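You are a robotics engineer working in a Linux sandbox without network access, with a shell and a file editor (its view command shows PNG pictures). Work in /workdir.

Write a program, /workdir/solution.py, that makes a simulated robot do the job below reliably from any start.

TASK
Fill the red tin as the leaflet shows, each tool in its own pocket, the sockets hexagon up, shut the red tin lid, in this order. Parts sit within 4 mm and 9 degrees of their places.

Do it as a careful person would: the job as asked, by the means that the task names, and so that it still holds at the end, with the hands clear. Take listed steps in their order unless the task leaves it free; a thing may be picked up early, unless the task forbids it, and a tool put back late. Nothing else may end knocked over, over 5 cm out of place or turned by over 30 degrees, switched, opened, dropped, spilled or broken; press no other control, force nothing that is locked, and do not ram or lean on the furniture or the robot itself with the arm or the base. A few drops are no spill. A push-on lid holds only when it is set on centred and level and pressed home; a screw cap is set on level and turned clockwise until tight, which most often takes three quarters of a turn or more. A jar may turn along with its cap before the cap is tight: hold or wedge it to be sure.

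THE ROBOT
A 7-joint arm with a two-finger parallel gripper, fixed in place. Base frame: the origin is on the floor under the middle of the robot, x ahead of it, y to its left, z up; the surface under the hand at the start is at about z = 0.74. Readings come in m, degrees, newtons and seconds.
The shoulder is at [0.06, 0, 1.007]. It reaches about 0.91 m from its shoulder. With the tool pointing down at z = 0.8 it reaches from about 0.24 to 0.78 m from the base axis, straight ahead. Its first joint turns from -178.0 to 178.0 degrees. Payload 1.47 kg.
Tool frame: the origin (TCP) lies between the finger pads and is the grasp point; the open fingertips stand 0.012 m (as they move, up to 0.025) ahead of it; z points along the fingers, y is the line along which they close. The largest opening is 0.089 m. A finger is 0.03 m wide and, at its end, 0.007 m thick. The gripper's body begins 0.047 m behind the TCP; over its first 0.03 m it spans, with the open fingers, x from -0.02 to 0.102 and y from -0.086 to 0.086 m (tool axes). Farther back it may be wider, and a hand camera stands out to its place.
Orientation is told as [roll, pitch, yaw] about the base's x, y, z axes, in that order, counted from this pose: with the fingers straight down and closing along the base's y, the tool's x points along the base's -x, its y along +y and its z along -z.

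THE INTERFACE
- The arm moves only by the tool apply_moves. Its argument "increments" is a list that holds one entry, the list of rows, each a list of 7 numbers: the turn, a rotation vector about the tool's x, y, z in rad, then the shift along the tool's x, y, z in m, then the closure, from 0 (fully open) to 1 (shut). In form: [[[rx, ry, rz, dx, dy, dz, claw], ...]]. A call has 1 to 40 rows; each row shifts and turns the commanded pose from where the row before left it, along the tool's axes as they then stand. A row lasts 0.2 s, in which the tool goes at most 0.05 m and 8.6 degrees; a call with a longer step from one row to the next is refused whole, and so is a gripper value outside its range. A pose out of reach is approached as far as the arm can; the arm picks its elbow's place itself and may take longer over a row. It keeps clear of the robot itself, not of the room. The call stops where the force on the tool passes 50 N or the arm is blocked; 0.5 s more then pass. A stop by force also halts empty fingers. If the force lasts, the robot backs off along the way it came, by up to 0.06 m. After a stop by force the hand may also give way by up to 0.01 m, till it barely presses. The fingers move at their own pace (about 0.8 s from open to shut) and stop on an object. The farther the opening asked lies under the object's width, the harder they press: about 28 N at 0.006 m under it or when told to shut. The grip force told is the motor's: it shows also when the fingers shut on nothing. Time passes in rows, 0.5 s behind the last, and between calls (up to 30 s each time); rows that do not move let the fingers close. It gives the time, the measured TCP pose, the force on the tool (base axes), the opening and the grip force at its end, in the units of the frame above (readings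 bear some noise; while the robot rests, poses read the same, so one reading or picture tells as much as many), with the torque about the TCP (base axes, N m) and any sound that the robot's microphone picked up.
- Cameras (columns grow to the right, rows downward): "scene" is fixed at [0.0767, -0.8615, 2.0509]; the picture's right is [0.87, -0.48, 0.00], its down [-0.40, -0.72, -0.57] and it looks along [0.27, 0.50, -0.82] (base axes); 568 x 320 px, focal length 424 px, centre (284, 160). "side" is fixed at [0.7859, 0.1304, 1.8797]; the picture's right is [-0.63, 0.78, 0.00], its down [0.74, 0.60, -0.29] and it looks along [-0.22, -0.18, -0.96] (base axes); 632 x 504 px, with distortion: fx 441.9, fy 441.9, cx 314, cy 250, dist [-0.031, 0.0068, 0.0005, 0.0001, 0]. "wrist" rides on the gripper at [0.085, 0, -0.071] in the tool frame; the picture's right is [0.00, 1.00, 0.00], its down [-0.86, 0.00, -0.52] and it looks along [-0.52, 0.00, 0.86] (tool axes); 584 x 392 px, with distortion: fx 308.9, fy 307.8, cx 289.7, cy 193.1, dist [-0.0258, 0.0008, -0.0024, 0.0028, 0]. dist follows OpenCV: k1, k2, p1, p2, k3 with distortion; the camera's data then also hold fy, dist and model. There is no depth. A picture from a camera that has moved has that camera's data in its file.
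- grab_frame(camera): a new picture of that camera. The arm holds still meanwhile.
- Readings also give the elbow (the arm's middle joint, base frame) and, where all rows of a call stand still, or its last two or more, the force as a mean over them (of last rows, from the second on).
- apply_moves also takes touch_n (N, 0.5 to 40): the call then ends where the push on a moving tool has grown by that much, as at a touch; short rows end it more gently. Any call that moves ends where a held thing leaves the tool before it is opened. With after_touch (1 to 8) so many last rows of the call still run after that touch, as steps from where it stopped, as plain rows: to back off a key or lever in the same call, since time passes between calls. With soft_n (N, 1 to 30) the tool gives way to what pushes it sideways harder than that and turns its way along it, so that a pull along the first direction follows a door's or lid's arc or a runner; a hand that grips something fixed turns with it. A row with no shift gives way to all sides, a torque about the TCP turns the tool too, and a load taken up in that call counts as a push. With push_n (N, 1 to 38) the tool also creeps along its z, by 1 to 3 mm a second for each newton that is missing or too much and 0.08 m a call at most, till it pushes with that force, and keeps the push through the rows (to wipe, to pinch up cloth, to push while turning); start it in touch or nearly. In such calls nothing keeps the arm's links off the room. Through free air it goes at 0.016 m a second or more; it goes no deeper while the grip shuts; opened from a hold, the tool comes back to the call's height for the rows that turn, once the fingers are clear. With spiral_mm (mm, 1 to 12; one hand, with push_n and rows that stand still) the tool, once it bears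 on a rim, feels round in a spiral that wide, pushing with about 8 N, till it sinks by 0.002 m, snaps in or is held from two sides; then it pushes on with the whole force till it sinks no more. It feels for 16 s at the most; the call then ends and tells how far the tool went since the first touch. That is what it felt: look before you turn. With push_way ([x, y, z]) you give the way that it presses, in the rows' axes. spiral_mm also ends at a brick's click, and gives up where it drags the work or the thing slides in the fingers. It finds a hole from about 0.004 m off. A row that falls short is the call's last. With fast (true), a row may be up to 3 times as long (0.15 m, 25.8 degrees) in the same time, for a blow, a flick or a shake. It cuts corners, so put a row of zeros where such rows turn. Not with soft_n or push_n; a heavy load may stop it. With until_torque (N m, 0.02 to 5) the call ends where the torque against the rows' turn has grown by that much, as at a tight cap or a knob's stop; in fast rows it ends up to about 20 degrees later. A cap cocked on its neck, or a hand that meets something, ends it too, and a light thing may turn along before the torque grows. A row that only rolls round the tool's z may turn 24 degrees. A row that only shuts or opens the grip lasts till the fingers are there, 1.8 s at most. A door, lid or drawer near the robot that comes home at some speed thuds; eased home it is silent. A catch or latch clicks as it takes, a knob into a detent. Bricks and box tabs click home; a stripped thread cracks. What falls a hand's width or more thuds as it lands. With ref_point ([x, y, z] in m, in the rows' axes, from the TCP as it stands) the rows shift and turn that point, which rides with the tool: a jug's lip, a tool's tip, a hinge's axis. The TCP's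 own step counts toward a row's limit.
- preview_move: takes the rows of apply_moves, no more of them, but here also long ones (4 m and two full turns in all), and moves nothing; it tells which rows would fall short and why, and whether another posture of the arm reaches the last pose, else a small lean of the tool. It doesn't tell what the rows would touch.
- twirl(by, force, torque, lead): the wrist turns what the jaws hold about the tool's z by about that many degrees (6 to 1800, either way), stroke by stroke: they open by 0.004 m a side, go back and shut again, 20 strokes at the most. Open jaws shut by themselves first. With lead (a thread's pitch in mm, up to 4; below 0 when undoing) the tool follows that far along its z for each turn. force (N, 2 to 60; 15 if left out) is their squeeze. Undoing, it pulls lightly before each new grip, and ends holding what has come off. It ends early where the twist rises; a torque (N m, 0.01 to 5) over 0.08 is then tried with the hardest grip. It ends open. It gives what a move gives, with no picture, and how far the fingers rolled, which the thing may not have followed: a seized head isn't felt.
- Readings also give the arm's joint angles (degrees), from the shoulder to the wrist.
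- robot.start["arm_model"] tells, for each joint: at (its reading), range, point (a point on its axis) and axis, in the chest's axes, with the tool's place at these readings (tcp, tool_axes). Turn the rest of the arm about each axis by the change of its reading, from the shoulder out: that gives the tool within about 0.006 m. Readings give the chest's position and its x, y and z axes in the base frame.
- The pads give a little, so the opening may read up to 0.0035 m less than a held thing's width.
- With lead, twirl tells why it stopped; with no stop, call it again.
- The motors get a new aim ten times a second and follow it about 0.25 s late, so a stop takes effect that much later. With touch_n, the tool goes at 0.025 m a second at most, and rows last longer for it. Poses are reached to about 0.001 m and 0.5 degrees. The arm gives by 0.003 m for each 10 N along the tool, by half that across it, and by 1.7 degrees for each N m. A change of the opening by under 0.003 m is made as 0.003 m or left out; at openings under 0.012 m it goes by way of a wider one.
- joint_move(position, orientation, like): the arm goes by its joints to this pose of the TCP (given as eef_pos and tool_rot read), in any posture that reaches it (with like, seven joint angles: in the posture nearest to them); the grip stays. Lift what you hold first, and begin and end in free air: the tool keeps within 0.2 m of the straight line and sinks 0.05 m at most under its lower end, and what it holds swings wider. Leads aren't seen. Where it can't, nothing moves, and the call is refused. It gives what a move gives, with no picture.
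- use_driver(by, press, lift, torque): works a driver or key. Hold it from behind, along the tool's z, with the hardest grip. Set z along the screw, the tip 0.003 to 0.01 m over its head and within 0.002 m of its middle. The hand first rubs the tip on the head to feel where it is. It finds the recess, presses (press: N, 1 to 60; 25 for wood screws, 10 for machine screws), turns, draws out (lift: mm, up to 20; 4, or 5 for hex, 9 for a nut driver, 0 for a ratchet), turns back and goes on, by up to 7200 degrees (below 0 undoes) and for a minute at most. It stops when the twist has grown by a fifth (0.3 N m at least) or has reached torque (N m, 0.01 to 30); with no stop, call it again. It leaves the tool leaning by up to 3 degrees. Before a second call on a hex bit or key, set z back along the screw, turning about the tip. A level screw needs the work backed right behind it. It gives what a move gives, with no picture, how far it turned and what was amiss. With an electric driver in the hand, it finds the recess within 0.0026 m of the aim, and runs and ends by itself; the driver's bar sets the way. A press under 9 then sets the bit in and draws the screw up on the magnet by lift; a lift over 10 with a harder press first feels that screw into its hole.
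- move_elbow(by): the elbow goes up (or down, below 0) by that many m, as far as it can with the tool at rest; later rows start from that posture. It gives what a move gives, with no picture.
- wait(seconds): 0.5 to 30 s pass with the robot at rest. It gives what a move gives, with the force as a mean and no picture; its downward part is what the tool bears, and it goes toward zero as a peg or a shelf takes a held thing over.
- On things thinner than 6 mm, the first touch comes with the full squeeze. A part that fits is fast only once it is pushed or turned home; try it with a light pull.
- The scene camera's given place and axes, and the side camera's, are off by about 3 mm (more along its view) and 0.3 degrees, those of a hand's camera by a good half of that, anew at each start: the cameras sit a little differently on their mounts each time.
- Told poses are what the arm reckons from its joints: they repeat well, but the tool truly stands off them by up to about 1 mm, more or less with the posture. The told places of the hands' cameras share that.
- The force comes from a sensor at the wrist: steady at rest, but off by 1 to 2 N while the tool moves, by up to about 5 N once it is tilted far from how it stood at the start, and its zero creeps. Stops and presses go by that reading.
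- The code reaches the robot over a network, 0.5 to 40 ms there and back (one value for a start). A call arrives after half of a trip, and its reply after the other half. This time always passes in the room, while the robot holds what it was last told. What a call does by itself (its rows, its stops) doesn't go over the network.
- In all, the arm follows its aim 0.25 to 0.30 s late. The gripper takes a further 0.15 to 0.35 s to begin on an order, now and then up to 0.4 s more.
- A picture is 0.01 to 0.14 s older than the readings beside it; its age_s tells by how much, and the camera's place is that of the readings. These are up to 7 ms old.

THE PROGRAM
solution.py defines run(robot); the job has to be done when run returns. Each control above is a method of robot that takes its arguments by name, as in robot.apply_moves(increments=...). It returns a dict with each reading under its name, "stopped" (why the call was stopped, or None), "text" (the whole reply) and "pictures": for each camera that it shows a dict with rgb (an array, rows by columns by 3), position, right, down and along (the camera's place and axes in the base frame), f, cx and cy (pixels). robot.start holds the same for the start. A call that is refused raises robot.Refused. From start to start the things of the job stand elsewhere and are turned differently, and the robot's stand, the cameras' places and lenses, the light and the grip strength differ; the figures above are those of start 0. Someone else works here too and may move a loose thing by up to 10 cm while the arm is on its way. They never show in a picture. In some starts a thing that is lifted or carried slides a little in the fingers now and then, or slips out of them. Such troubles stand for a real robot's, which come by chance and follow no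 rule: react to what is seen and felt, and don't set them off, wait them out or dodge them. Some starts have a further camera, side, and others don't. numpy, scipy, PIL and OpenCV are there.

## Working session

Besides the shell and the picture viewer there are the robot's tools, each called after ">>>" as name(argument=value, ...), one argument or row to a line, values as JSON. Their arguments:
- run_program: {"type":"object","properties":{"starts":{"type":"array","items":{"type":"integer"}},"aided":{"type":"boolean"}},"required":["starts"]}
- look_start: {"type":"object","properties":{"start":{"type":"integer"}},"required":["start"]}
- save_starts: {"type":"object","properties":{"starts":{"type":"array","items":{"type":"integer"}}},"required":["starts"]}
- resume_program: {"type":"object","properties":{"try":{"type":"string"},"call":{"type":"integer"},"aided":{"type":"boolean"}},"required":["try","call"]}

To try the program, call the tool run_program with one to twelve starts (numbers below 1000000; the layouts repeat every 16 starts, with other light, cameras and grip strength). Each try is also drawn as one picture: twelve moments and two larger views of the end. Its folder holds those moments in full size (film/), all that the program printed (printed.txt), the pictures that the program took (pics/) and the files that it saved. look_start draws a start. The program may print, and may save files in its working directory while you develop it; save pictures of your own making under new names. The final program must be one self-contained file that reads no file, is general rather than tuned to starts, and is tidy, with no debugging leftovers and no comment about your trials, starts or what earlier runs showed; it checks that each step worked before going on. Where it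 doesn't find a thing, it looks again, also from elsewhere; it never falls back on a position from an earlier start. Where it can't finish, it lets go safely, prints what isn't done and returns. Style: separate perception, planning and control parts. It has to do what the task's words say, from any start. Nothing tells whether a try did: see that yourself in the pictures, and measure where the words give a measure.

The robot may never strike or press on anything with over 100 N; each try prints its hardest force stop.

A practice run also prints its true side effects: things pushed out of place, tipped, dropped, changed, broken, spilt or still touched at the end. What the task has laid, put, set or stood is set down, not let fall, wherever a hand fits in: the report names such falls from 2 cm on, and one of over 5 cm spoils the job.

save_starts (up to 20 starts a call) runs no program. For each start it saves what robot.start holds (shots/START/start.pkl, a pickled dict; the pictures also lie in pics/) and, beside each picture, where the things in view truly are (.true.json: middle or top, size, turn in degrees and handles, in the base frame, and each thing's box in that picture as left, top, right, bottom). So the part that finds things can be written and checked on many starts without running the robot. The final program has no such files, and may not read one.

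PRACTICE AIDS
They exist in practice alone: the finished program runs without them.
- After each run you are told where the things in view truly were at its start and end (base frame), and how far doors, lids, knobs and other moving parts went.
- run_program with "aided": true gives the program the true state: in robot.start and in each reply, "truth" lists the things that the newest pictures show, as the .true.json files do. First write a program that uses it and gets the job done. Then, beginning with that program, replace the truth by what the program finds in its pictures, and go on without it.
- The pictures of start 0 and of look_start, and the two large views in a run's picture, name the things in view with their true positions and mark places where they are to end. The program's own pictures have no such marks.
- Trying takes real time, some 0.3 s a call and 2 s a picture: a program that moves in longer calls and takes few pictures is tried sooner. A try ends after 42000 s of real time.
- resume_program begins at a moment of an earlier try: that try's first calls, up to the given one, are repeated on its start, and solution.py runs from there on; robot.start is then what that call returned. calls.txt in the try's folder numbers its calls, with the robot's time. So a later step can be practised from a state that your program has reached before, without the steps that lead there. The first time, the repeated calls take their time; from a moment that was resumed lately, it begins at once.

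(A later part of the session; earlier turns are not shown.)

>>> run_program(
  starts=[190,198,199,200,201,202],
  aided=true,
)

```text
start 190: the program ran to its end; ended at 1394 s after 730 calls; force stops 0; side effects: none; picture: runs/046_start190/film.png
truly, at the start (base frame, m): twenty-two millimetre chrome socket middle [0.65, 0.076, 0.767], turned 156.0 degrees; nineteen millimetre chrome socket middle [0.423, -0.025, 0.755], turned 73.0 degrees; seventeen millimetre chrome socket middle [0.459, 0.05, 0.767], turned 26.0 degrees; fifteen millimetre chrome socket middle [0.745, 0.045, 0.767], turned -85.0 degrees; fourteen millimetre chrome socket middle [0.49, 0.22, 0.755], turned -165.0 degrees; thirteen millimetre chrome socket middle [0.417, -0.071, 0.755], turned -41.0 degrees; twelve millimetre chrome socket middle [0.745, 0.114, 0.767], turned -98.0 degrees; eleven millimetre chrome socket middle [0.596, 0.037, 0.767], turned -58.0 degrees; ten millimetre chrome socket middle [0.441, 0.214, 0.755], turned 124.0 degrees; red cross bit middle [0.692, 0.033, 0.769], turned -90.0 degrees; yellow hex bit middle [0.692, 0.153, 0.769], turned -90.0 degrees; green star bit middle [0.692, 0.063, 0.769], turned -90.0 degrees; blue flat bit middle [0.692, 0.003, 0.769], turned -90.0 degrees; orange square bit middle [0.692, 0.093, 0.769], turned -90.0 degrees; white triangle bit middle [0.692, 0.123, 0.769], turned -90.0 degrees; large knurled ratchet middle [0.581, -0.382, 0.771], turned 0.0 degrees
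truly, at the end (base frame, m): twenty-two millimetre chrome socket middle [0.65, 0.076, 0.767], turned 156.0 degrees; nineteen millimetre chrome socket middle [0.423, -0.025, 0.755], turned 73.0 degrees; seventeen millimetre chrome socket middle [0.459, 0.05, 0.767], turned 26.0 degrees; fifteen millimetre chrome socket middle [0.745, 0.045, 0.767], turned -85.0 degrees; fourteen millimetre chrome socket middle [0.49, 0.22, 0.755], turned -165.0 degrees; thirteen millimetre chrome socket middle [0.417, -0.071, 0.755], turned -41.0 degrees; twelve millimetre chrome socket middle [0.745, 0.114, 0.767], turned -98.0 degrees; eleven millimetre chrome socket middle [0.596, 0.037, 0.767], turned -58.0 degrees; ten millimetre chrome socket middle [0.441, 0.214, 0.755], turned 124.0 degrees; red cross bit middle [0.571, -0.26, 0.774], turned -90.0 degrees; yellow hex bit middle [0.571, -0.284, 0.774], turned 90.0 degrees; green star bit middle [0.571, -0.308, 0.774], turned -75.0 degrees; blue flat bit middle [0.539, -0.26, 0.774], turned -123.0 degrees; orange square bit middle [0.539, -0.283, 0.774], turned -90.0 degrees; white triangle bit middle [0.539, -0.308, 0.774], turned -90.0 degrees; large knurled ratchet middle [0.581, -0.382, 0.771], turned 0.0 degrees
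truly, parts that move: red tin lid turns from 0 (shut) to 130 (open) degrees: 130 at the start, 130 to 130 on the way, 130 at the end
Not in the tin: 22 mm socket, 19 mm socket, 17 mm socket, 15 mm socket, 14 mm socket, 13 mm socket, 12 mm socket, 11 mm socket, 10 mm socket, large ratchet, small ratchet, long extension, short extension
The lid is not shut.

start 198: the program ran to its end; ended at 534 s after 274 calls; force stops 0; side effects: none; picture: runs/046_start198/film.png
truly, at the start (base frame, m): twenty-two millimetre chrome socket middle [0.748, 0.286, 0.767], turned 51.0 degrees; nineteen millimetre chrome socket middle [0.533, 0.232, 0.767], turned -72.0 degrees; seventeen millimetre chrome socket middle [0.42, 0.168, 0.755], turned -32.0 degrees; fifteen millimetre chrome socket middle [0.594, 0.168, 0.767], turned -82.0 degrees; fourteen millimetre chrome socket middle [0.471, 0.301, 0.767], turned 33.0 degrees; thirteen millimetre chrome socket middle [0.52, 0.344, 0.755], turned -50.0 degrees; twelve millimetre chrome socket middle [0.658, 0.201, 0.767], turned 88.0 degrees; eleven millimetre chrome socket middle [0.731, 0.182, 0.767], turned 117.0 degrees; ten millimetre chrome socket middle [0.434, 0.258, 0.755], turned 83.0 degrees; red cross bit middle [0.692, 0.183, 0.769], turned -90.0 degrees; yellow hex bit middle [0.692, 0.303, 0.769], turned -90.0 degrees; green star bit middle [0.692, 0.213, 0.769], turned -90.0 degrees; blue flat bit middle [0.692, 0.153, 0.769], turned -90.0 degrees; orange square bit middle [0.692, 0.243, 0.769], turned -90.0 degrees; white triangle bit middle [0.692, 0.273, 0.769], turned -90.0 degrees; large knurled ratchet middle [0.581, -0.232, 0.771], turned 0.0 degrees
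truly, at the end (base frame, m): twenty-two millimetre chrome socket middle [0.748, 0.286, 0.767], turned 51.0 degrees; nineteen millimetre chrome socket middle [0.533, 0.232, 0.767], turned -72.0 degrees; seventeen millimetre chrome socket middle [0.42, 0.168, 0.755], turned -32.0 degrees; fifteen millimetre chrome socket middle [0.594, 0.168, 0.767], turned -82.0 degrees; fourteen millimetre chrome socket middle [0.471, 0.301, 0.767], turned 33.0 degrees; thirteen millimetre chrome socket middle [0.52, 0.344, 0.755], turned -50.0 degrees; twelve millimetre chrome socket middle [0.658, 0.201, 0.767], turned 88.0 degrees; eleven millimetre chrome socket middle [0.731, 0.182, 0.767], turned 117.0 degrees; ten millimetre chrome socket middle [0.434, 0.258, 0.755], turned 83.0 degrees; red cross bit middle [0.57, -0.11, 0.774], turned -90.0 degrees; yellow hex bit middle [0.571, -0.133, 0.774], turned -90.0 degrees; green star bit middle [0.571, -0.157, 0.774], turned -89.0 degrees; blue flat bit middle [0.539, -0.11, 0.774], turned -90.0 degrees; orange square bit middle [0.539, -0.134, 0.774], turned -89.0 degrees; white triangle bit middle [0.539, -0.158, 0.774], turned -90.0 degrees; large knurled ratchet middle [0.581, -0.232, 0.771], turned 0.0 degrees
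truly, parts that move: red tin lid turns from 0 (shut) to 130 (open) degrees: 130 at the start, 130 to 130 on the way, 130 at the end
Not in the tin: 22 mm socket, 19 mm socket, 17 mm socket, 15 mm socket, 14 mm socket, 13 mm socket, 12 mm socket, 11 mm socket, 10 mm socket, large ratchet, small ratchet, long extension, short extension
The lid is not shut.

start 199: the program ran to its end; ended at 479 s after 249 calls; force stops 0; side effects: none; picture: runs/046_start199/film.png
truly, at the start (base frame, m): twenty-two millimetre chrome socket middle [0.612, 0.208, 0.767], turned -54.0 degrees; nineteen millimetre chrome socket middle [0.538, 0.21, 0.767], turned 92.0 degrees; seventeen millimetre chrome socket middle [0.552, 0.266, 0.767], turned 83.0 degrees; fifteen millimetre chrome socket middle [0.749, 0.083, 0.767], turned 15.0 degrees; fourteen millimetre chrome socket middle [0.446, 0.283, 0.755], turned -30.0 degrees; thirteen millimetre chrome socket middle [0.434, -0.031, 0.755], turned 144.0 degrees; twelve millimetre chrome socket middle [0.75, 0.173, 0.767], turned 23.0 degrees; eleven millimetre chrome socket middle [0.583, 0.096, 0.767], turned -32.0 degrees; ten millimetre chrome socket middle [0.484, 0.3, 0.755], turned -120.0 degrees; red cross bit middle [0.692, 0.133, 0.769], turned -90.0 degrees; yellow hex bit middle [0.692, 0.253, 0.769], turned -90.0 degrees; green star bit middle [0.692, 0.163, 0.769], turned -90.0 degrees; blue flat bit middle [0.692, 0.103, 0.769], turned -90.0 degrees; orange square bit middle [0.692, 0.193, 0.769], turned -90.0 degrees; white triangle bit middle [0.692, 0.223, 0.769], turned -90.0 degrees; large knurled ratchet middle [0.58, -0.282, 0.771], turned 0.0 degrees
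truly, at the end (base frame, m): twenty-two millimetre chrome socket middle [0.612, 0.208, 0.767], turned -54.0 degrees; nineteen millimetre chrome socket middle [0.538, 0.21, 0.767], turned 92.0 degrees; seventeen millimetre chrome socket middle [0.552, 0.266, 0.767], turned 83.0 degrees; fifteen millimetre chrome socket middle [0.749, 0.083, 0.767], turned 15.0 degrees; fourteen millimetre chrome socket middle [0.446, 0.283, 0.755], turned -30.0 degrees; thirteen millimetre chrome socket middle [0.434, -0.031, 0.755], turned 144.0 degrees; twelve millimetre chrome socket middle [0.75, 0.173, 0.767], turned 23.0 degrees; eleven millimetre chrome socket middle [0.583, 0.096, 0.767], turned -32.0 degrees; ten millimetre chrome socket middle [0.484, 0.3, 0.755], turned -120.0 degrees; red cross bit middle [0.571, -0.159, 0.774], turned -90.0 degrees; yellow hex bit middle [0.57, -0.184, 0.774], turned -90.0 degrees; green star bit middle [0.57, -0.208, 0.774], turned -90.0 degrees; blue flat bit middle [0.539, -0.16, 0.774], turned -90.0 degrees; orange square bit middle [0.538, -0.184, 0.774], turned -91.0 degrees; white triangle bit middle [0.539, -0.208, 0.774], turned -90.0 degrees; large knurled ratchet middle [0.58, -0.282, 0.771], turned 0.0 degrees
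truly, parts that move: red tin lid turns from 0 (shut) to 130 (open) degrees: 130 at the start, 130 to 130 on the way, 130 at the end
Not in the tin: 22 mm socket, 19 mm socket, 17 mm socket, 15 mm socket, 14 mm socket, 13 mm socket, 12 mm socket, 11 mm socket, 10 mm socket, large ratchet, small ratchet, long extension, short extension
The lid is not shut.

start 200: the program ran to its end; ended at 930 s after 467 calls; force stops 0; side effects: none; picture: runs/046_start200/film.png
truly, at the start (base frame, m): twenty-two millimetre chrome socket middle [0.653, 0.114, 0.767], turned -158.0 degrees; nineteen millimetre chrome socket middle [0.421, -0.292, 0.755], turned 82.0 degrees; seventeen millimetre chrome socket middle [0.408, -0.117, 0.755], turned 29.0 degrees; fifteen millimetre chrome socket middle [0.619, -0.023, 0.767], turned -90.0 degrees; fourteen millimetre chrome socket middle [0.491, 0.153, 0.755], turned 25.0 degrees; thirteen millimetre chrome socket middle [0.443, -0.227, 0.755], turned -55.0 degrees; twelve millimetre chrome socket middle [0.734, 0.004, 0.767], turned 149.0 degrees; eleven millimetre chrome socket middle [0.58, -0.049, 0.767], turned -176.0 degrees; ten millimetre chrome socket middle [0.499, 0.035, 0.767], turned -90.0 degrees; red cross bit middle [0.692, -0.017, 0.769], turned -90.0 degrees; yellow hex bit middle [0.692, 0.103, 0.769], turned -90.0 degrees; green star bit middle [0.692, 0.013, 0.769], turned -90.0 degrees; blue flat bit middle [0.692, -0.047, 0.769], turned -90.0 degrees; orange square bit middle [0.692, 0.043, 0.769], turned -90.0 degrees; white triangle bit middle [0.692, 0.073, 0.769], turned -90.0 degrees; large knurled ratchet middle [0.607, -0.412, 0.766], turned -2.0 degrees
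truly, at the end (base frame, m): twenty-two millimetre chrome socket middle [0.653, 0.114, 0.767], turned -158.0 degrees; nineteen millimetre chrome socket middle [0.421, -0.292, 0.755], turned 82.0 degrees; seventeen millimetre chrome socket middle [0.408, -0.117, 0.755], turned 29.0 degrees; fifteen millimetre chrome socket middle [0.619, -0.023, 0.767], turned -90.0 degrees; fourteen millimetre chrome socket middle [0.491, 0.153, 0.755], turned 25.0 degrees; thirteen millimetre chrome socket middle [0.443, -0.227, 0.755], turned -55.0 degrees; twelve millimetre chrome socket middle [0.734, 0.004, 0.767], turned 149.0 degrees; eleven millimetre chrome socket middle [0.58, -0.049, 0.767], turned -176.0 degrees; ten millimetre chrome socket middle [0.499, 0.035, 0.767], turned -90.0 degrees; red cross bit middle [0.571, -0.309, 0.774], turned -70.0 degrees; yellow hex bit middle [0.571, -0.333, 0.774], turned 90.0 degrees; green star bit middle [0.571, -0.358, 0.774], turned -90.0 degrees; blue flat bit middle [0.539, -0.31, 0.774], turned -90.0 degrees; orange square bit middle [0.539, -0.334, 0.774], turned -87.0 degrees; white triangle bit middle [0.539, -0.358, 0.774], turned -90.0 degrees; large knurled ratchet middle [0.607, -0.412, 0.766], turned -2.0 degrees
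truly, parts that move: red tin lid turns from 0 (shut) to 130 (open) degrees: 130 at the start, 130 to 130 on the way, 130 at the end
Not in the tin: 22 mm socket, 19 mm socket, 17 mm socket, 15 mm socket, 14 mm socket, 13 mm socket, 12 mm socket, 11 mm socket, 10 mm socket, large ratchet, small ratchet, long extension, short extension
The lid is not shut.

start 201: the program ran to its end; ended at 1888 s after 894 calls; force stops 0; side effects: none; picture: runs/046_start201/film.png
truly, at the start (base frame, m): twenty-two millimetre chrome socket middle [0.726, 0.247, 0.755], turned 123.0 degrees; nineteen millimetre chrome socket middle [0.534, 0.144, 0.767], turned -84.0 degrees; seventeen millimetre chrome socket middle [0.559, 0.193, 0.767], turned -90.0 degrees; fifteen millimetre chrome socket middle [0.626, 0.039, 0.767], turned -102.0 degrees; fourteen millimetre chrome socket middle [0.458, 0.249, 0.755], turned 169.0 degrees; thirteen millimetre chrome socket middle [0.411, 0.107, 0.755], turned -35.0 degrees; twelve millimetre chrome socket middle [0.583, 0.237, 0.755], turned 147.0 degrees; eleven millimetre chrome socket middle [0.661, 0.084, 0.767], turned -19.0 degrees; ten millimetre chrome socket middle [0.463, 0.286, 0.755], turned -146.0 degrees; red cross bit middle [0.692, 0.083, 0.769], turned -90.0 degrees; yellow hex bit middle [0.692, 0.203, 0.769], turned -90.0 degrees; green star bit middle [0.692, 0.113, 0.769], turned -90.0 degrees; blue flat bit middle [0.692, 0.053, 0.769], turned -90.0 degrees; orange square bit middle [0.692, 0.143, 0.769], turned -90.0 degrees; white triangle bit middle [0.692, 0.173, 0.769], turned -90.0 degrees; large knurled ratchet middle [0.58, -0.332, 0.771], turned 0.0 degrees
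truly, at the end (base frame, m): twenty-two millimetre chrome socket middle [0.726, 0.247, 0.755], turned 123.0 degrees; nineteen millimetre chrome socket middle [0.534, 0.144, 0.767], turned -84.0 degrees; seventeen millimetre chrome socket middle [0.478, 0.176, 0.767], turned -94.0 degrees; fifteen millimetre chrome socket middle [0.626, 0.039, 0.767], turned -102.0 degrees; fourteen millimetre chrome socket middle [0.458, 0.249, 0.755], turned 169.0 degrees; thirteen millimetre chrome socket middle [0.411, 0.107, 0.755], turned -35.0 degrees; twelve millimetre chrome socket middle [0.583, 0.237, 0.755], turned 147.0 degrees; eleven millimetre chrome socket middle [0.661, 0.084, 0.767], turned -19.0 degrees; ten millimetre chrome socket middle [0.463, 0.286, 0.755], turned -146.0 degrees; red cross bit middle [0.669, 0.103, 0.755], turned 12.0 degrees; yellow hex bit middle [0.571, -0.233, 0.774], turned -90.0 degrees; green star bit middle [0.571, -0.258, 0.774], turned -88.0 degrees; blue flat bit middle [0.539, -0.21, 0.774], turned -90.0 degrees; orange square bit middle [0.396, -0.178, 0.743], turned -12.0 degrees; white triangle bit middle [0.539, -0.257, 0.774], turned -90.0 degrees; large knurled ratchet middle [0.581, -0.332, 0.771], turned 0.0 degrees

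start 202: the program ran to its end; ended at 995 s after 512 calls; force stops 0; side effects: none; picture: runs/046_start202/film.png
truly, at the start (base frame, m): twenty-two millimetre chrome socket middle [0.782, 0.161, 0.767], turned 140.0 degrees; nineteen millimetre chrome socket middle [0.508, 0.071, 0.767], turned 72.0 degrees; seventeen millimetre chrome socket middle [0.609, 0.193, 0.767], turned -90.0 degrees; fifteen millimetre chrome socket middle [0.786, 0.077, 0.767], turned -44.0 degrees; fourteen millimetre chrome socket middle [0.547, 0.241, 0.755], turned 107.0 degrees; thirteen millimetre chrome socket middle [0.597, 0.043, 0.767], turned 118.0 degrees; twelve millimetre chrome socket middle [0.707, 0.165, 0.767], turned 88.0 degrees; eleven millimetre chrome socket middle [0.62, 0.084, 0.767], turned 5.0 degrees; ten millimetre chrome socket middle [0.476, 0.133, 0.755], turned -29.0 degrees; red cross bit middle [0.742, 0.083, 0.769], turned -90.0 degrees; yellow hex bit middle [0.742, 0.203, 0.769], turned -90.0 degrees; green star bit middle [0.742, 0.113, 0.769], turned -90.0 degrees; blue flat bit middle [0.742, 0.053, 0.769], turned -90.0 degrees; orange square bit middle [0.742, 0.143, 0.769], turned -90.0 degrees; white triangle bit middle [0.742, 0.173, 0.769], turned -90.0 degrees; large knurled ratchet middle [0.631, -0.332, 0.771], turned 0.0 degrees
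truly, at the end (base frame, m): twenty-two millimetre chrome socket middle [0.782, 0.161, 0.767], turned 140.0 degrees; nineteen millimetre chrome socket middle [0.508, 0.071, 0.767], turned 72.0 degrees; seventeen millimetre chrome socket middle [0.609, 0.193, 0.767], turned -90.0 degrees; fifteen millimetre chrome socket middle [0.786, 0.077, 0.767], turned -44.0 degrees; fourteen millimetre chrome socket middle [0.547, 0.241, 0.755], turned 107.0 degrees; thirteen millimetre chrome socket middle [0.597, 0.043, 0.767], turned 118.0 degrees; twelve millimetre chrome socket middle [0.707, 0.165, 0.767], turned 88.0 degrees; eleven millimetre chrome socket middle [0.62, 0.084, 0.767], turned 5.0 degrees; ten millimetre chrome socket middle [0.476, 0.133, 0.755], turned -29.0 degrees; red cross bit middle [0.621, -0.21, 0.774], turned -76.0 degrees; yellow hex bit middle [0.621, -0.234, 0.774], turned -90.0 degrees; green star bit middle [0.621, -0.257, 0.774], turned -90.0 degrees; blue flat bit middle [0.589, -0.21, 0.774], turned -90.0 degrees; orange square bit middle [0.589, -0.234, 0.774], turned 151.0 degrees; white triangle bit middle [0.589, -0.257, 0.774], turned 60.0 degrees; large knurled ratchet middle [0.631, -0.332, 0.771], turned 0.0 degrees
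Not in the tin: 22 mm socket, 19 mm socket, 17 mm socket, 15 mm socket, 14 mm socket, 13 mm socket, 12 mm socket, 11 mm socket, 10 mm socket, large ratchet, small ratchet, long extension, short extension
The lid is not shut.
```

```bash
cd /workdir; for s in 190 200 202; do echo == $s; grep "##" runs/046_start$s/log.txt | sed -n '/SCENARIO/,$p' | grep -E "SCEN|SETBACK|NOTSEATED|VIA|DRAG|NOPLAN|survey|END" | cut -c4-150; done; echo == 201; grep "##" runs/046_start201/log.txt | grep -v "lower\|relocate\|ax \[0.0, 0.0, 1.0\]" | cut -c4-190 | head -70
```

```text
== 190
== 200
SCENARIO yellow bit 16 -112
in_its_seat NOTSEATED checkseat yellow bit [  16. -102.    5.] ax [0.0, 0.0, 1.0] | true yellow bit e [1.2 6.3 2.1] yaw -178.0 tilt 90 
survey 19 loose, 18 missing, rough: large rat[  51 -180]; long exte[  12 -295]; small rat[  14 -252]; 19 mm soc[-134  -61]; short ext[-107 -377]; 2
survey 20 loose, 18 missing, rough: 11 mm soc[ 93 -61]; red bit[ 101 -146] (7s)
plan_step VIA red bit pick [105.  16.   0.] place [90. -6. -0.] w 7.0 o 19.0 goal [ 10.  260.  -13.8] 
plan_step VIA red bit pick [90. 60.  0.] place [ 90. -30.   0.] w 6.8 o 18.8 goal [ 50.  300.   -2.3] 
END 467 calls 158 pics 930.1 s
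== 202
SCENARIO orange bit -16 -108
in_its_seat NOTSEATED checkseat orange bit [ -16. -102.    5.] ax [0.0, 0.0, 1.0] | true orange bit e [-0.3  8.2  1.8] yaw -4.0 tilt 90 
survey 15 loose, 15 missing, rough: large rat[  25 -200]; long exte[  12 -294]; small rat[  14 -252]; 22 mm soc[176 293]; 19 mm soc[-97 203]; short
plan_step VIA red bit pick [92. 31. -0.] place [ 90. -30.   0.] w 6.8 o 18.8 goal [-150.  -120.   -14.3] 
plan_step VIA red bit pick [-89.  -2.   0.] place [-90.   0.   0.] w 7.0 o 19.0 goal [-50.  440.  -25.8] 
plan_step VIA red bit pick [-90.  60.   0.] place [-15. -30.  -0.] w 6.8 o 18.8 goal [-90.  480.  -14.3] 
SETBACK whitebit the arm fell short of its way (stopped in row 20: the held thing left the tool; the commanded pose is now the measured one) call 3
in_its_seat NOTSEATED checkseat white bit [ -16. -126.    5.] ax [0.0, 0.0, 1.0] | true orange bit e [ -0.3 -23.8  -0.2] yaw 151.0 tilt 0 
survey 14 loose, 14 missing, rough: large rat[  26 -200]; long exte[  12 -294]; small rat[  14 -252]; 15 mm soc[  4 325]; 19 mm soc[-97 203]; short
plan_step VIA red bit pick [-86.  -0.   0.] place [-90.   0.   0.] w 7.0 o 19.0 goal [-50.  440.  -25.8] 
plan_step VIA red bit pick [-90.  60.  -0.] place [-15. -30.  -0.] w 6.8 o 18.8 goal [-90.  480.  -14.3] 
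END 512 calls 140 pics 994.9 s
== 201
calibrate mount [ 2.4  2.1  1.5 -1.2 -2.9 -1.5] tin [ 554.9 -132.1  769.3] misfit 0.10 
feel_foam 0.7686306184391236 
calibrate mount [ 2.4  1.7  2.1 -1.5 -2.8 -1.4] tin [ 554.9 -132.1  768.6] misfit 0.11 
survey 19 loose, 19 missing, rough: large rat[  26 -200]; long exte[  13 -295]; small rat[  14 -252]; 22 mm soc[170 379]; short ext[-111 -323]; 19 mm soc[-22 276]; 15 mm soc[  3 325]; 15 
plan_step SEAT red bit pick [180.   0.   0.] place [180.   0.   0.] w 6.8 o 18.8 goal [ 16. -78.   5.] 
SETBACK redbit the arm fell short of its way (stopped in row 6: the held thing left the tool; the commanded pose is now the measured one) call 110 pic 43 ['travel', 'go', 'insert', 'carry
survey 20 loose, 19 missing, rough: large rat[  26 -200]; long exte[  13 -295]; small rat[  14 -252]; short ext[-111 -322]; 22 mm soc[170 379]; 19 mm soc[-22 276]; 15 mm soc[  3 325]; 15 
study 4 views short extension [-110.9 -322.8  -22. ] ax [-0.06, 1.0, 0.07] | true large ratchet e [-137.8 -122.7  -24.4] yaw 0.0 tilt 0  
study 4 views long extension [  12.5 -294.7   -5.1] ax [-1.0, 0.0, -0.01] | true large ratchet e [-14.3 -94.8  -7.4] yaw 0.0 tilt 0  
study 4 views small ratchet [  14.3 -252.1   -4.8] ax [1.0, 0.0, 0.01] | true large ratchet e [-12.4 -52.3  -7.2] yaw 0.0 tilt 0  
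study 4 views large ratchet [  26.  -199.7   -5.5] ax [1.0, 0.0, -0.0] | true large ratchet e [-0.6  0.1 -7.8] yaw 0.0 tilt 0  
study 4 views 11 mm socket [ 107.4 -147.1    8.3] ax [0.97, -0.16, 0.16] | true large ratchet e [80.9 52.5  5.9] yaw 0.0 tilt 0  (5s)
study 4 views NOTHING at [  94.4 -107.7    9.8] 
study 4 views red bit [114.1 234.4 -13.6] ax [-0.2, 0.97, -0.11] | true red bit e [ 0.5 -1.   0. ] yaw 12.0 tilt 90  (4s)
survey 21 loose, 19 missing, rough: 15 mm soc[-77 307]; 11 mm soc[105 216] (9s)
plan_step NOPLAN red bit [114.1 234.4 -13.6] ax [-0.2, 0.97, -0.11] | true red bit e [ 0.5 -1.   0. ] yaw 12.0 tilt 90 
plan_drag NODRAG red bit [114.1 234.4 -13.6] ax [-0.2, 0.97, -0.11] | true red bit e [ 0.5 -1.   0. ] yaw 12.0 tilt 90 
plan_step SEAT yellow bit pick [120.   0.   0.] place [120.   0.   0.] w 6.8 o 18.8 goal [  16. -102.    5.] 
plan_step SEAT green bit pick [-90.   0.   0.] place [-90.   0.   0.] w 6.8 o 18.8 goal [  16. -126.    5.] 
plan_step SEAT blue bit pick [-90.   0.   0.] place [-90.   0.   0.] w 6.8 o 18.8 goal [-16. -78.   5.] 
plan_step SEAT orange bit pick [90.  0.  0.] place [90.  0.  0.] w 6.8 o 18.8 goal [ -16. -102.    5.] 
SCENARIO orange bit -16 -108
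survey 18 loose, 16 missing, rough: 15 mm soc[-77 307]; red bit[ -18 -114] (8s)
study 4 views red bit [ -17.3 -115.9    3.5] ax [-0.08, -0.87, -0.48] | true orange bit e [-0.7 -1.   0.1] yaw 177.0 tilt 90  
plan_step NOPLAN red bit [114.1 234.4 -13.6] ax [-0.2, 0.97, -0.11] | true red bit e [ 0.5 -1.   0. ] yaw 12.0 tilt 90 
plan_drag NODRAG red bit [114.1 234.4 -13.6] ax [-0.2, 0.97, -0.11] | true red bit e [ 0.5 -1.   0. ] yaw 12.0 tilt 90 
plan_step NOPLAN red bit [ -17.3 -115.9    3.5] ax [-0.08, -0.87, -0.48] | true orange bit e [-0.7 -1.   0.1] yaw 177.0 tilt 90 (6s)
plan_drag DRAG red bit [ -17.3 -115.9    3.5] ax [-0.08, -0.87, -0.48] | true orange bit e [-0.7 -1.   0.1] yaw 177.0 tilt 90 tool [15.  0.  0.] pull [ 1.4 14.9  0. ] 
study 4 views red bit [ -16.5 -110.5    3.5] ax [0.05, 0.95, 0.3] | true orange bit e [0.1 1.4 0.1] yaw 177.0 tilt 90  
plan_step VIA red bit pick [87. 42. -0.] place [ 90. -30.   0.] w 6.8 o 18.8 goal [-150.  -120.   -14.3] 
confirm red bit [ -16.5 -110.5    3.5] ax [0.05, 0.95, 0.3] | true orange bit e [0.1 1.4 0.1] yaw 177.0 tilt 90  
study 3 views red bit [-146.8 -105.5  -25.8] ax [0.03, -1.0, -0.0] | true orange bit e [-0.2 -0.3 -0.2] yaw -179.0 tilt 90  
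plan_step NOPLAN red bit [-146.8 -105.5  -25.8] ax [0.03, -1.0, -0.0] | true orange bit e [-0.2 -0.3 -0.2] yaw -179.0 tilt 90 (5s)
plan_drag DRAG red bit [-146.8 -105.5  -25.8] ax [0.03, -1.0, -0.0] | true orange bit e [-0.2 -0.3 -0.2] yaw -179.0 tilt 90 tool [-0.  0.  0.] pull [  0.4 -15.    0. ] 
study 4 views red bit [-146.3 -105.2  -25.8] ax [0.01, -1.0, -0.0] | true orange bit e [ 0.3  0.  -0.2] yaw -179.0 tilt 90  
plan_step NOPLAN red bit [-146.3 -105.2  -25.8] ax [0.01, -1.0, -0.0] | true orange bit e [ 0.3  0.  -0.2] yaw -179.0 tilt 90 (5s)
plan_drag DRAG red bit [-146.3 -105.2  -25.8] ax [0.01, -1.0, -0.0] | true orange bit e [ 0.3  0.  -0.2] yaw -179.0 tilt 90 tool [-0.  0.  0.] pull [  0.2 -15.    0. ] 
study 4 views red bit [-146.6 -105.1  -25.8] ax [-0.02, -1.0, -0.0] | true orange bit e [ 0.   0.1 -0.2] yaw 179.0 tilt 90  
plan_step NOPLAN red bit [-146.6 -105.1  -25.8] ax [-0.02, -1.0, -0.0] | true orange bit e [ 0.   0.1 -0.2] yaw 179.0 tilt 90 (5s)
plan_drag DRAG red bit [-146.6 -105.1  -25.8] ax [-0.02, -1.0, -0.0] | true orange bit e [ 0.   0.1 -0.2] yaw 179.0 tilt 90 tool [-0.  0.  0.] pull [ -0.3 -15.    0. ] 
study 4 views red bit [-146.3 -105.   -25.8] ax [-0.03, -1.0, -0.0] | true orange bit e [ 0.3  0.2 -0.2] yaw 179.0 tilt 90  
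plan_step NOPLAN red bit [-146.3 -105.   -25.8] ax [-0.03, -1.0, -0.0] | true orange bit e [ 0.3  0.2 -0.2] yaw 179.0 tilt 90 (5s)
plan_drag DRAG red bit [-146.3 -105.   -25.8] ax [-0.03, -1.0, -0.0] | true orange bit e [ 0.3  0.2 -0.2] yaw 179.0 tilt 90 tool [-0.  0.  0.] pull [ -0.4 -15.    0. ] 
study 4 views red bit [-146.4 -104.5  -25.8] ax [-0.03, -1.0, -0.0] | true orange bit e [ 0.3 -0.3 -0.2] yaw 179.0 tilt 90  
plan_step NOPLAN red bit [-146.4 -104.5  -25.8] ax [-0.03, -1.0, -0.0] | true orange bit e [ 0.3 -0.3 -0.2] yaw 179.0 tilt 90 (5s)
plan_drag DRAG red bit [-146.4 -104.5  -25.8] ax [-0.03, -1.0, -0.0] | true orange bit e [ 0.3 -0.3 -0.2] yaw 179.0 tilt 90 tool [-0.  0.  0.] pull [ -0.4 -15.    0. ] 
study 4 views red bit [-146.4 -103.4  -25.8] ax [-0.02, -1.0, -0.0] | true orange bit e [ 0.2 -0.2 -0.2] yaw 179.0 tilt 90  (4s)
plan_step NOPLAN red bit [-146.4 -103.4  -25.8] ax [-0.02, -1.0, -0.0] | true orange bit e [ 0.2 -0.2 -0.2] yaw 179.0 tilt 90 (5s)
plan_drag DRAG red bit [-146.4 -103.4  -25.8] ax [-0.02, -1.0, -0.0] | true orange bit e [ 0.2 -0.2 -0.2] yaw 179.0 tilt 90 tool [-0.  0.  0.] pull [ -0.3 -15.    0. ] 
study 4 views red bit [-146.3 -103.4  -25.8] ax [-0.01, -1.0, -0.0] | true orange bit e [ 0.3 -0.2 -0.2] yaw 180.0 tilt 90  (5s)
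plan_step NOPLAN red bit [-146.3 -103.4  -25.8] ax [-0.01, -1.0, -0.0] | true orange bit e [ 0.3 -0.2 -0.2] yaw 180.0 tilt 90 (5s)
plan_drag DRAG red bit [-146.3 -103.4  -25.8] ax [-0.01, -1.0, -0.0] | true orange bit e [ 0.3 -0.2 -0.2] yaw 180.0 tilt 90 tool [-0.  0.  0.] pull [ -0.1 -15.    0. ] 
study 4 views NOTHING at [-146.3 -111.4  -25.8] 
survey 19 loose, 16 missing, rough: 15 mm soc[-77 307]; red bit[-158  -45]; red bit[  95 -136] (10s)
study 4 views red bit [-158.4  -45.8  -25.8] ax [-0.17, -0.99, 0.0] | true orange bit e [ 0.4  0.5 -0.2] yaw -11.0 tilt 90  
plan_step NOPLAN red bit [-158.4  -45.8  -25.8] ax [-0.17, -0.99, 0.0] | true orange bit e [ 0.4  0.5 -0.2] yaw -11.0 tilt 90 
plan_drag DRAG red bit [-158.4  -45.8  -25.8] ax [-0.17, -0.99, 0.0] | true orange bit e [ 0.4  0.5 -0.2] yaw -11.0 tilt 90 tool [15.  0.  0.] pull [ -2.6 -14.8   0. ] 
study 4 views red bit [-158.2  -46.2  -25.8] ax [-0.17, -0.98, 0.0] | true orange bit e [ 0.5  0.1 -0.2] yaw -11.0 tilt 90  (4s)
plan_step NOPLAN red bit [-158.2  -46.2  -25.8] ax [-0.17, -0.98, 0.0] | true orange bit e [ 0.5  0.1 -0.2] yaw -11.0 tilt 90 (4s)
plan_drag DRAG red bit [-158.2  -46.2  -25.8] ax [-0.17, -0.98, 0.0] | true orange bit e [ 0.5  0.1 -0.2] yaw -11.0 tilt 90 tool [15.  0.  0.] pull [ -2.6 -14.8   0. ] 
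study 4 views red bit [-158.7  -45.9  -25.8] ax [-0.2, -0.98, -0.0] | true orange bit e [ 0.1  0.4 -0.2] yaw -11.0 tilt 90  (4s)
plan_step NOPLAN red bit [-158.7  -45.9  -25.8] ax [-0.2, -0.98, -0.0] | true orange bit e [ 0.1  0.4 -0.2] yaw -11.0 tilt 90 
plan_drag DRAG red bit [-158.7  -45.9  -25.8] ax [-0.2, -0.98, -0.0] | true orange bit e [ 0.1  0.4 -0.2] yaw -11.0 tilt 90 tool [15.  0.  0.] pull [ -2.9 -14.7   0. ] 
study 4 views red bit [-158.4  -46.1  -25.8] ax [-0.17, -0.98, -0.0] | true orange bit e [ 0.3  0.2 -0.2] yaw -11.0 tilt 90  (4s)
plan_step SEAT white bit pick [180.   0.   0.] place [180.   0.   0.] w 6.8 o 18.8 goal [ -16. -126.    5.] 
plan_step NOPLAN red bit [114.1 234.4 -13.6] ax [-0.2, 0.97, -0.11] | true red bit e [ 0.5 -1.   0. ] yaw 12.0 tilt 90 
plan_drag NODRAG red bit [114.1 234.4 -13.6] ax [-0.2, 0.97, -0.11] | true red bit e [ 0.5 -1.   0. ] yaw 12.0 tilt 90 
plan_step NOPLAN red bit [-158.4  -46.1  -25.8] ax [-0.17, -0.98, -0.0] | true orange bit e [ 0.3  0.2 -0.2] yaw -11.0 tilt 90 (4s)
plan_drag DRAG red bit [-158.4  -46.1  -25.8] ax [-0.17, -0.98, -0.0] | true orange bit e [ 0.3  0.2 -0.2] yaw -11.0 tilt 90 tool [15.  0.  0.] pull [ -2.6 -14.8   0. ] 
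study 4 views red bit [-158.8  -46.4  -25.8] ax [-0.2, -0.98, -0.0] | true orange bit e [ 0.  -0.1 -0.2] yaw -11.0 tilt 90  
```

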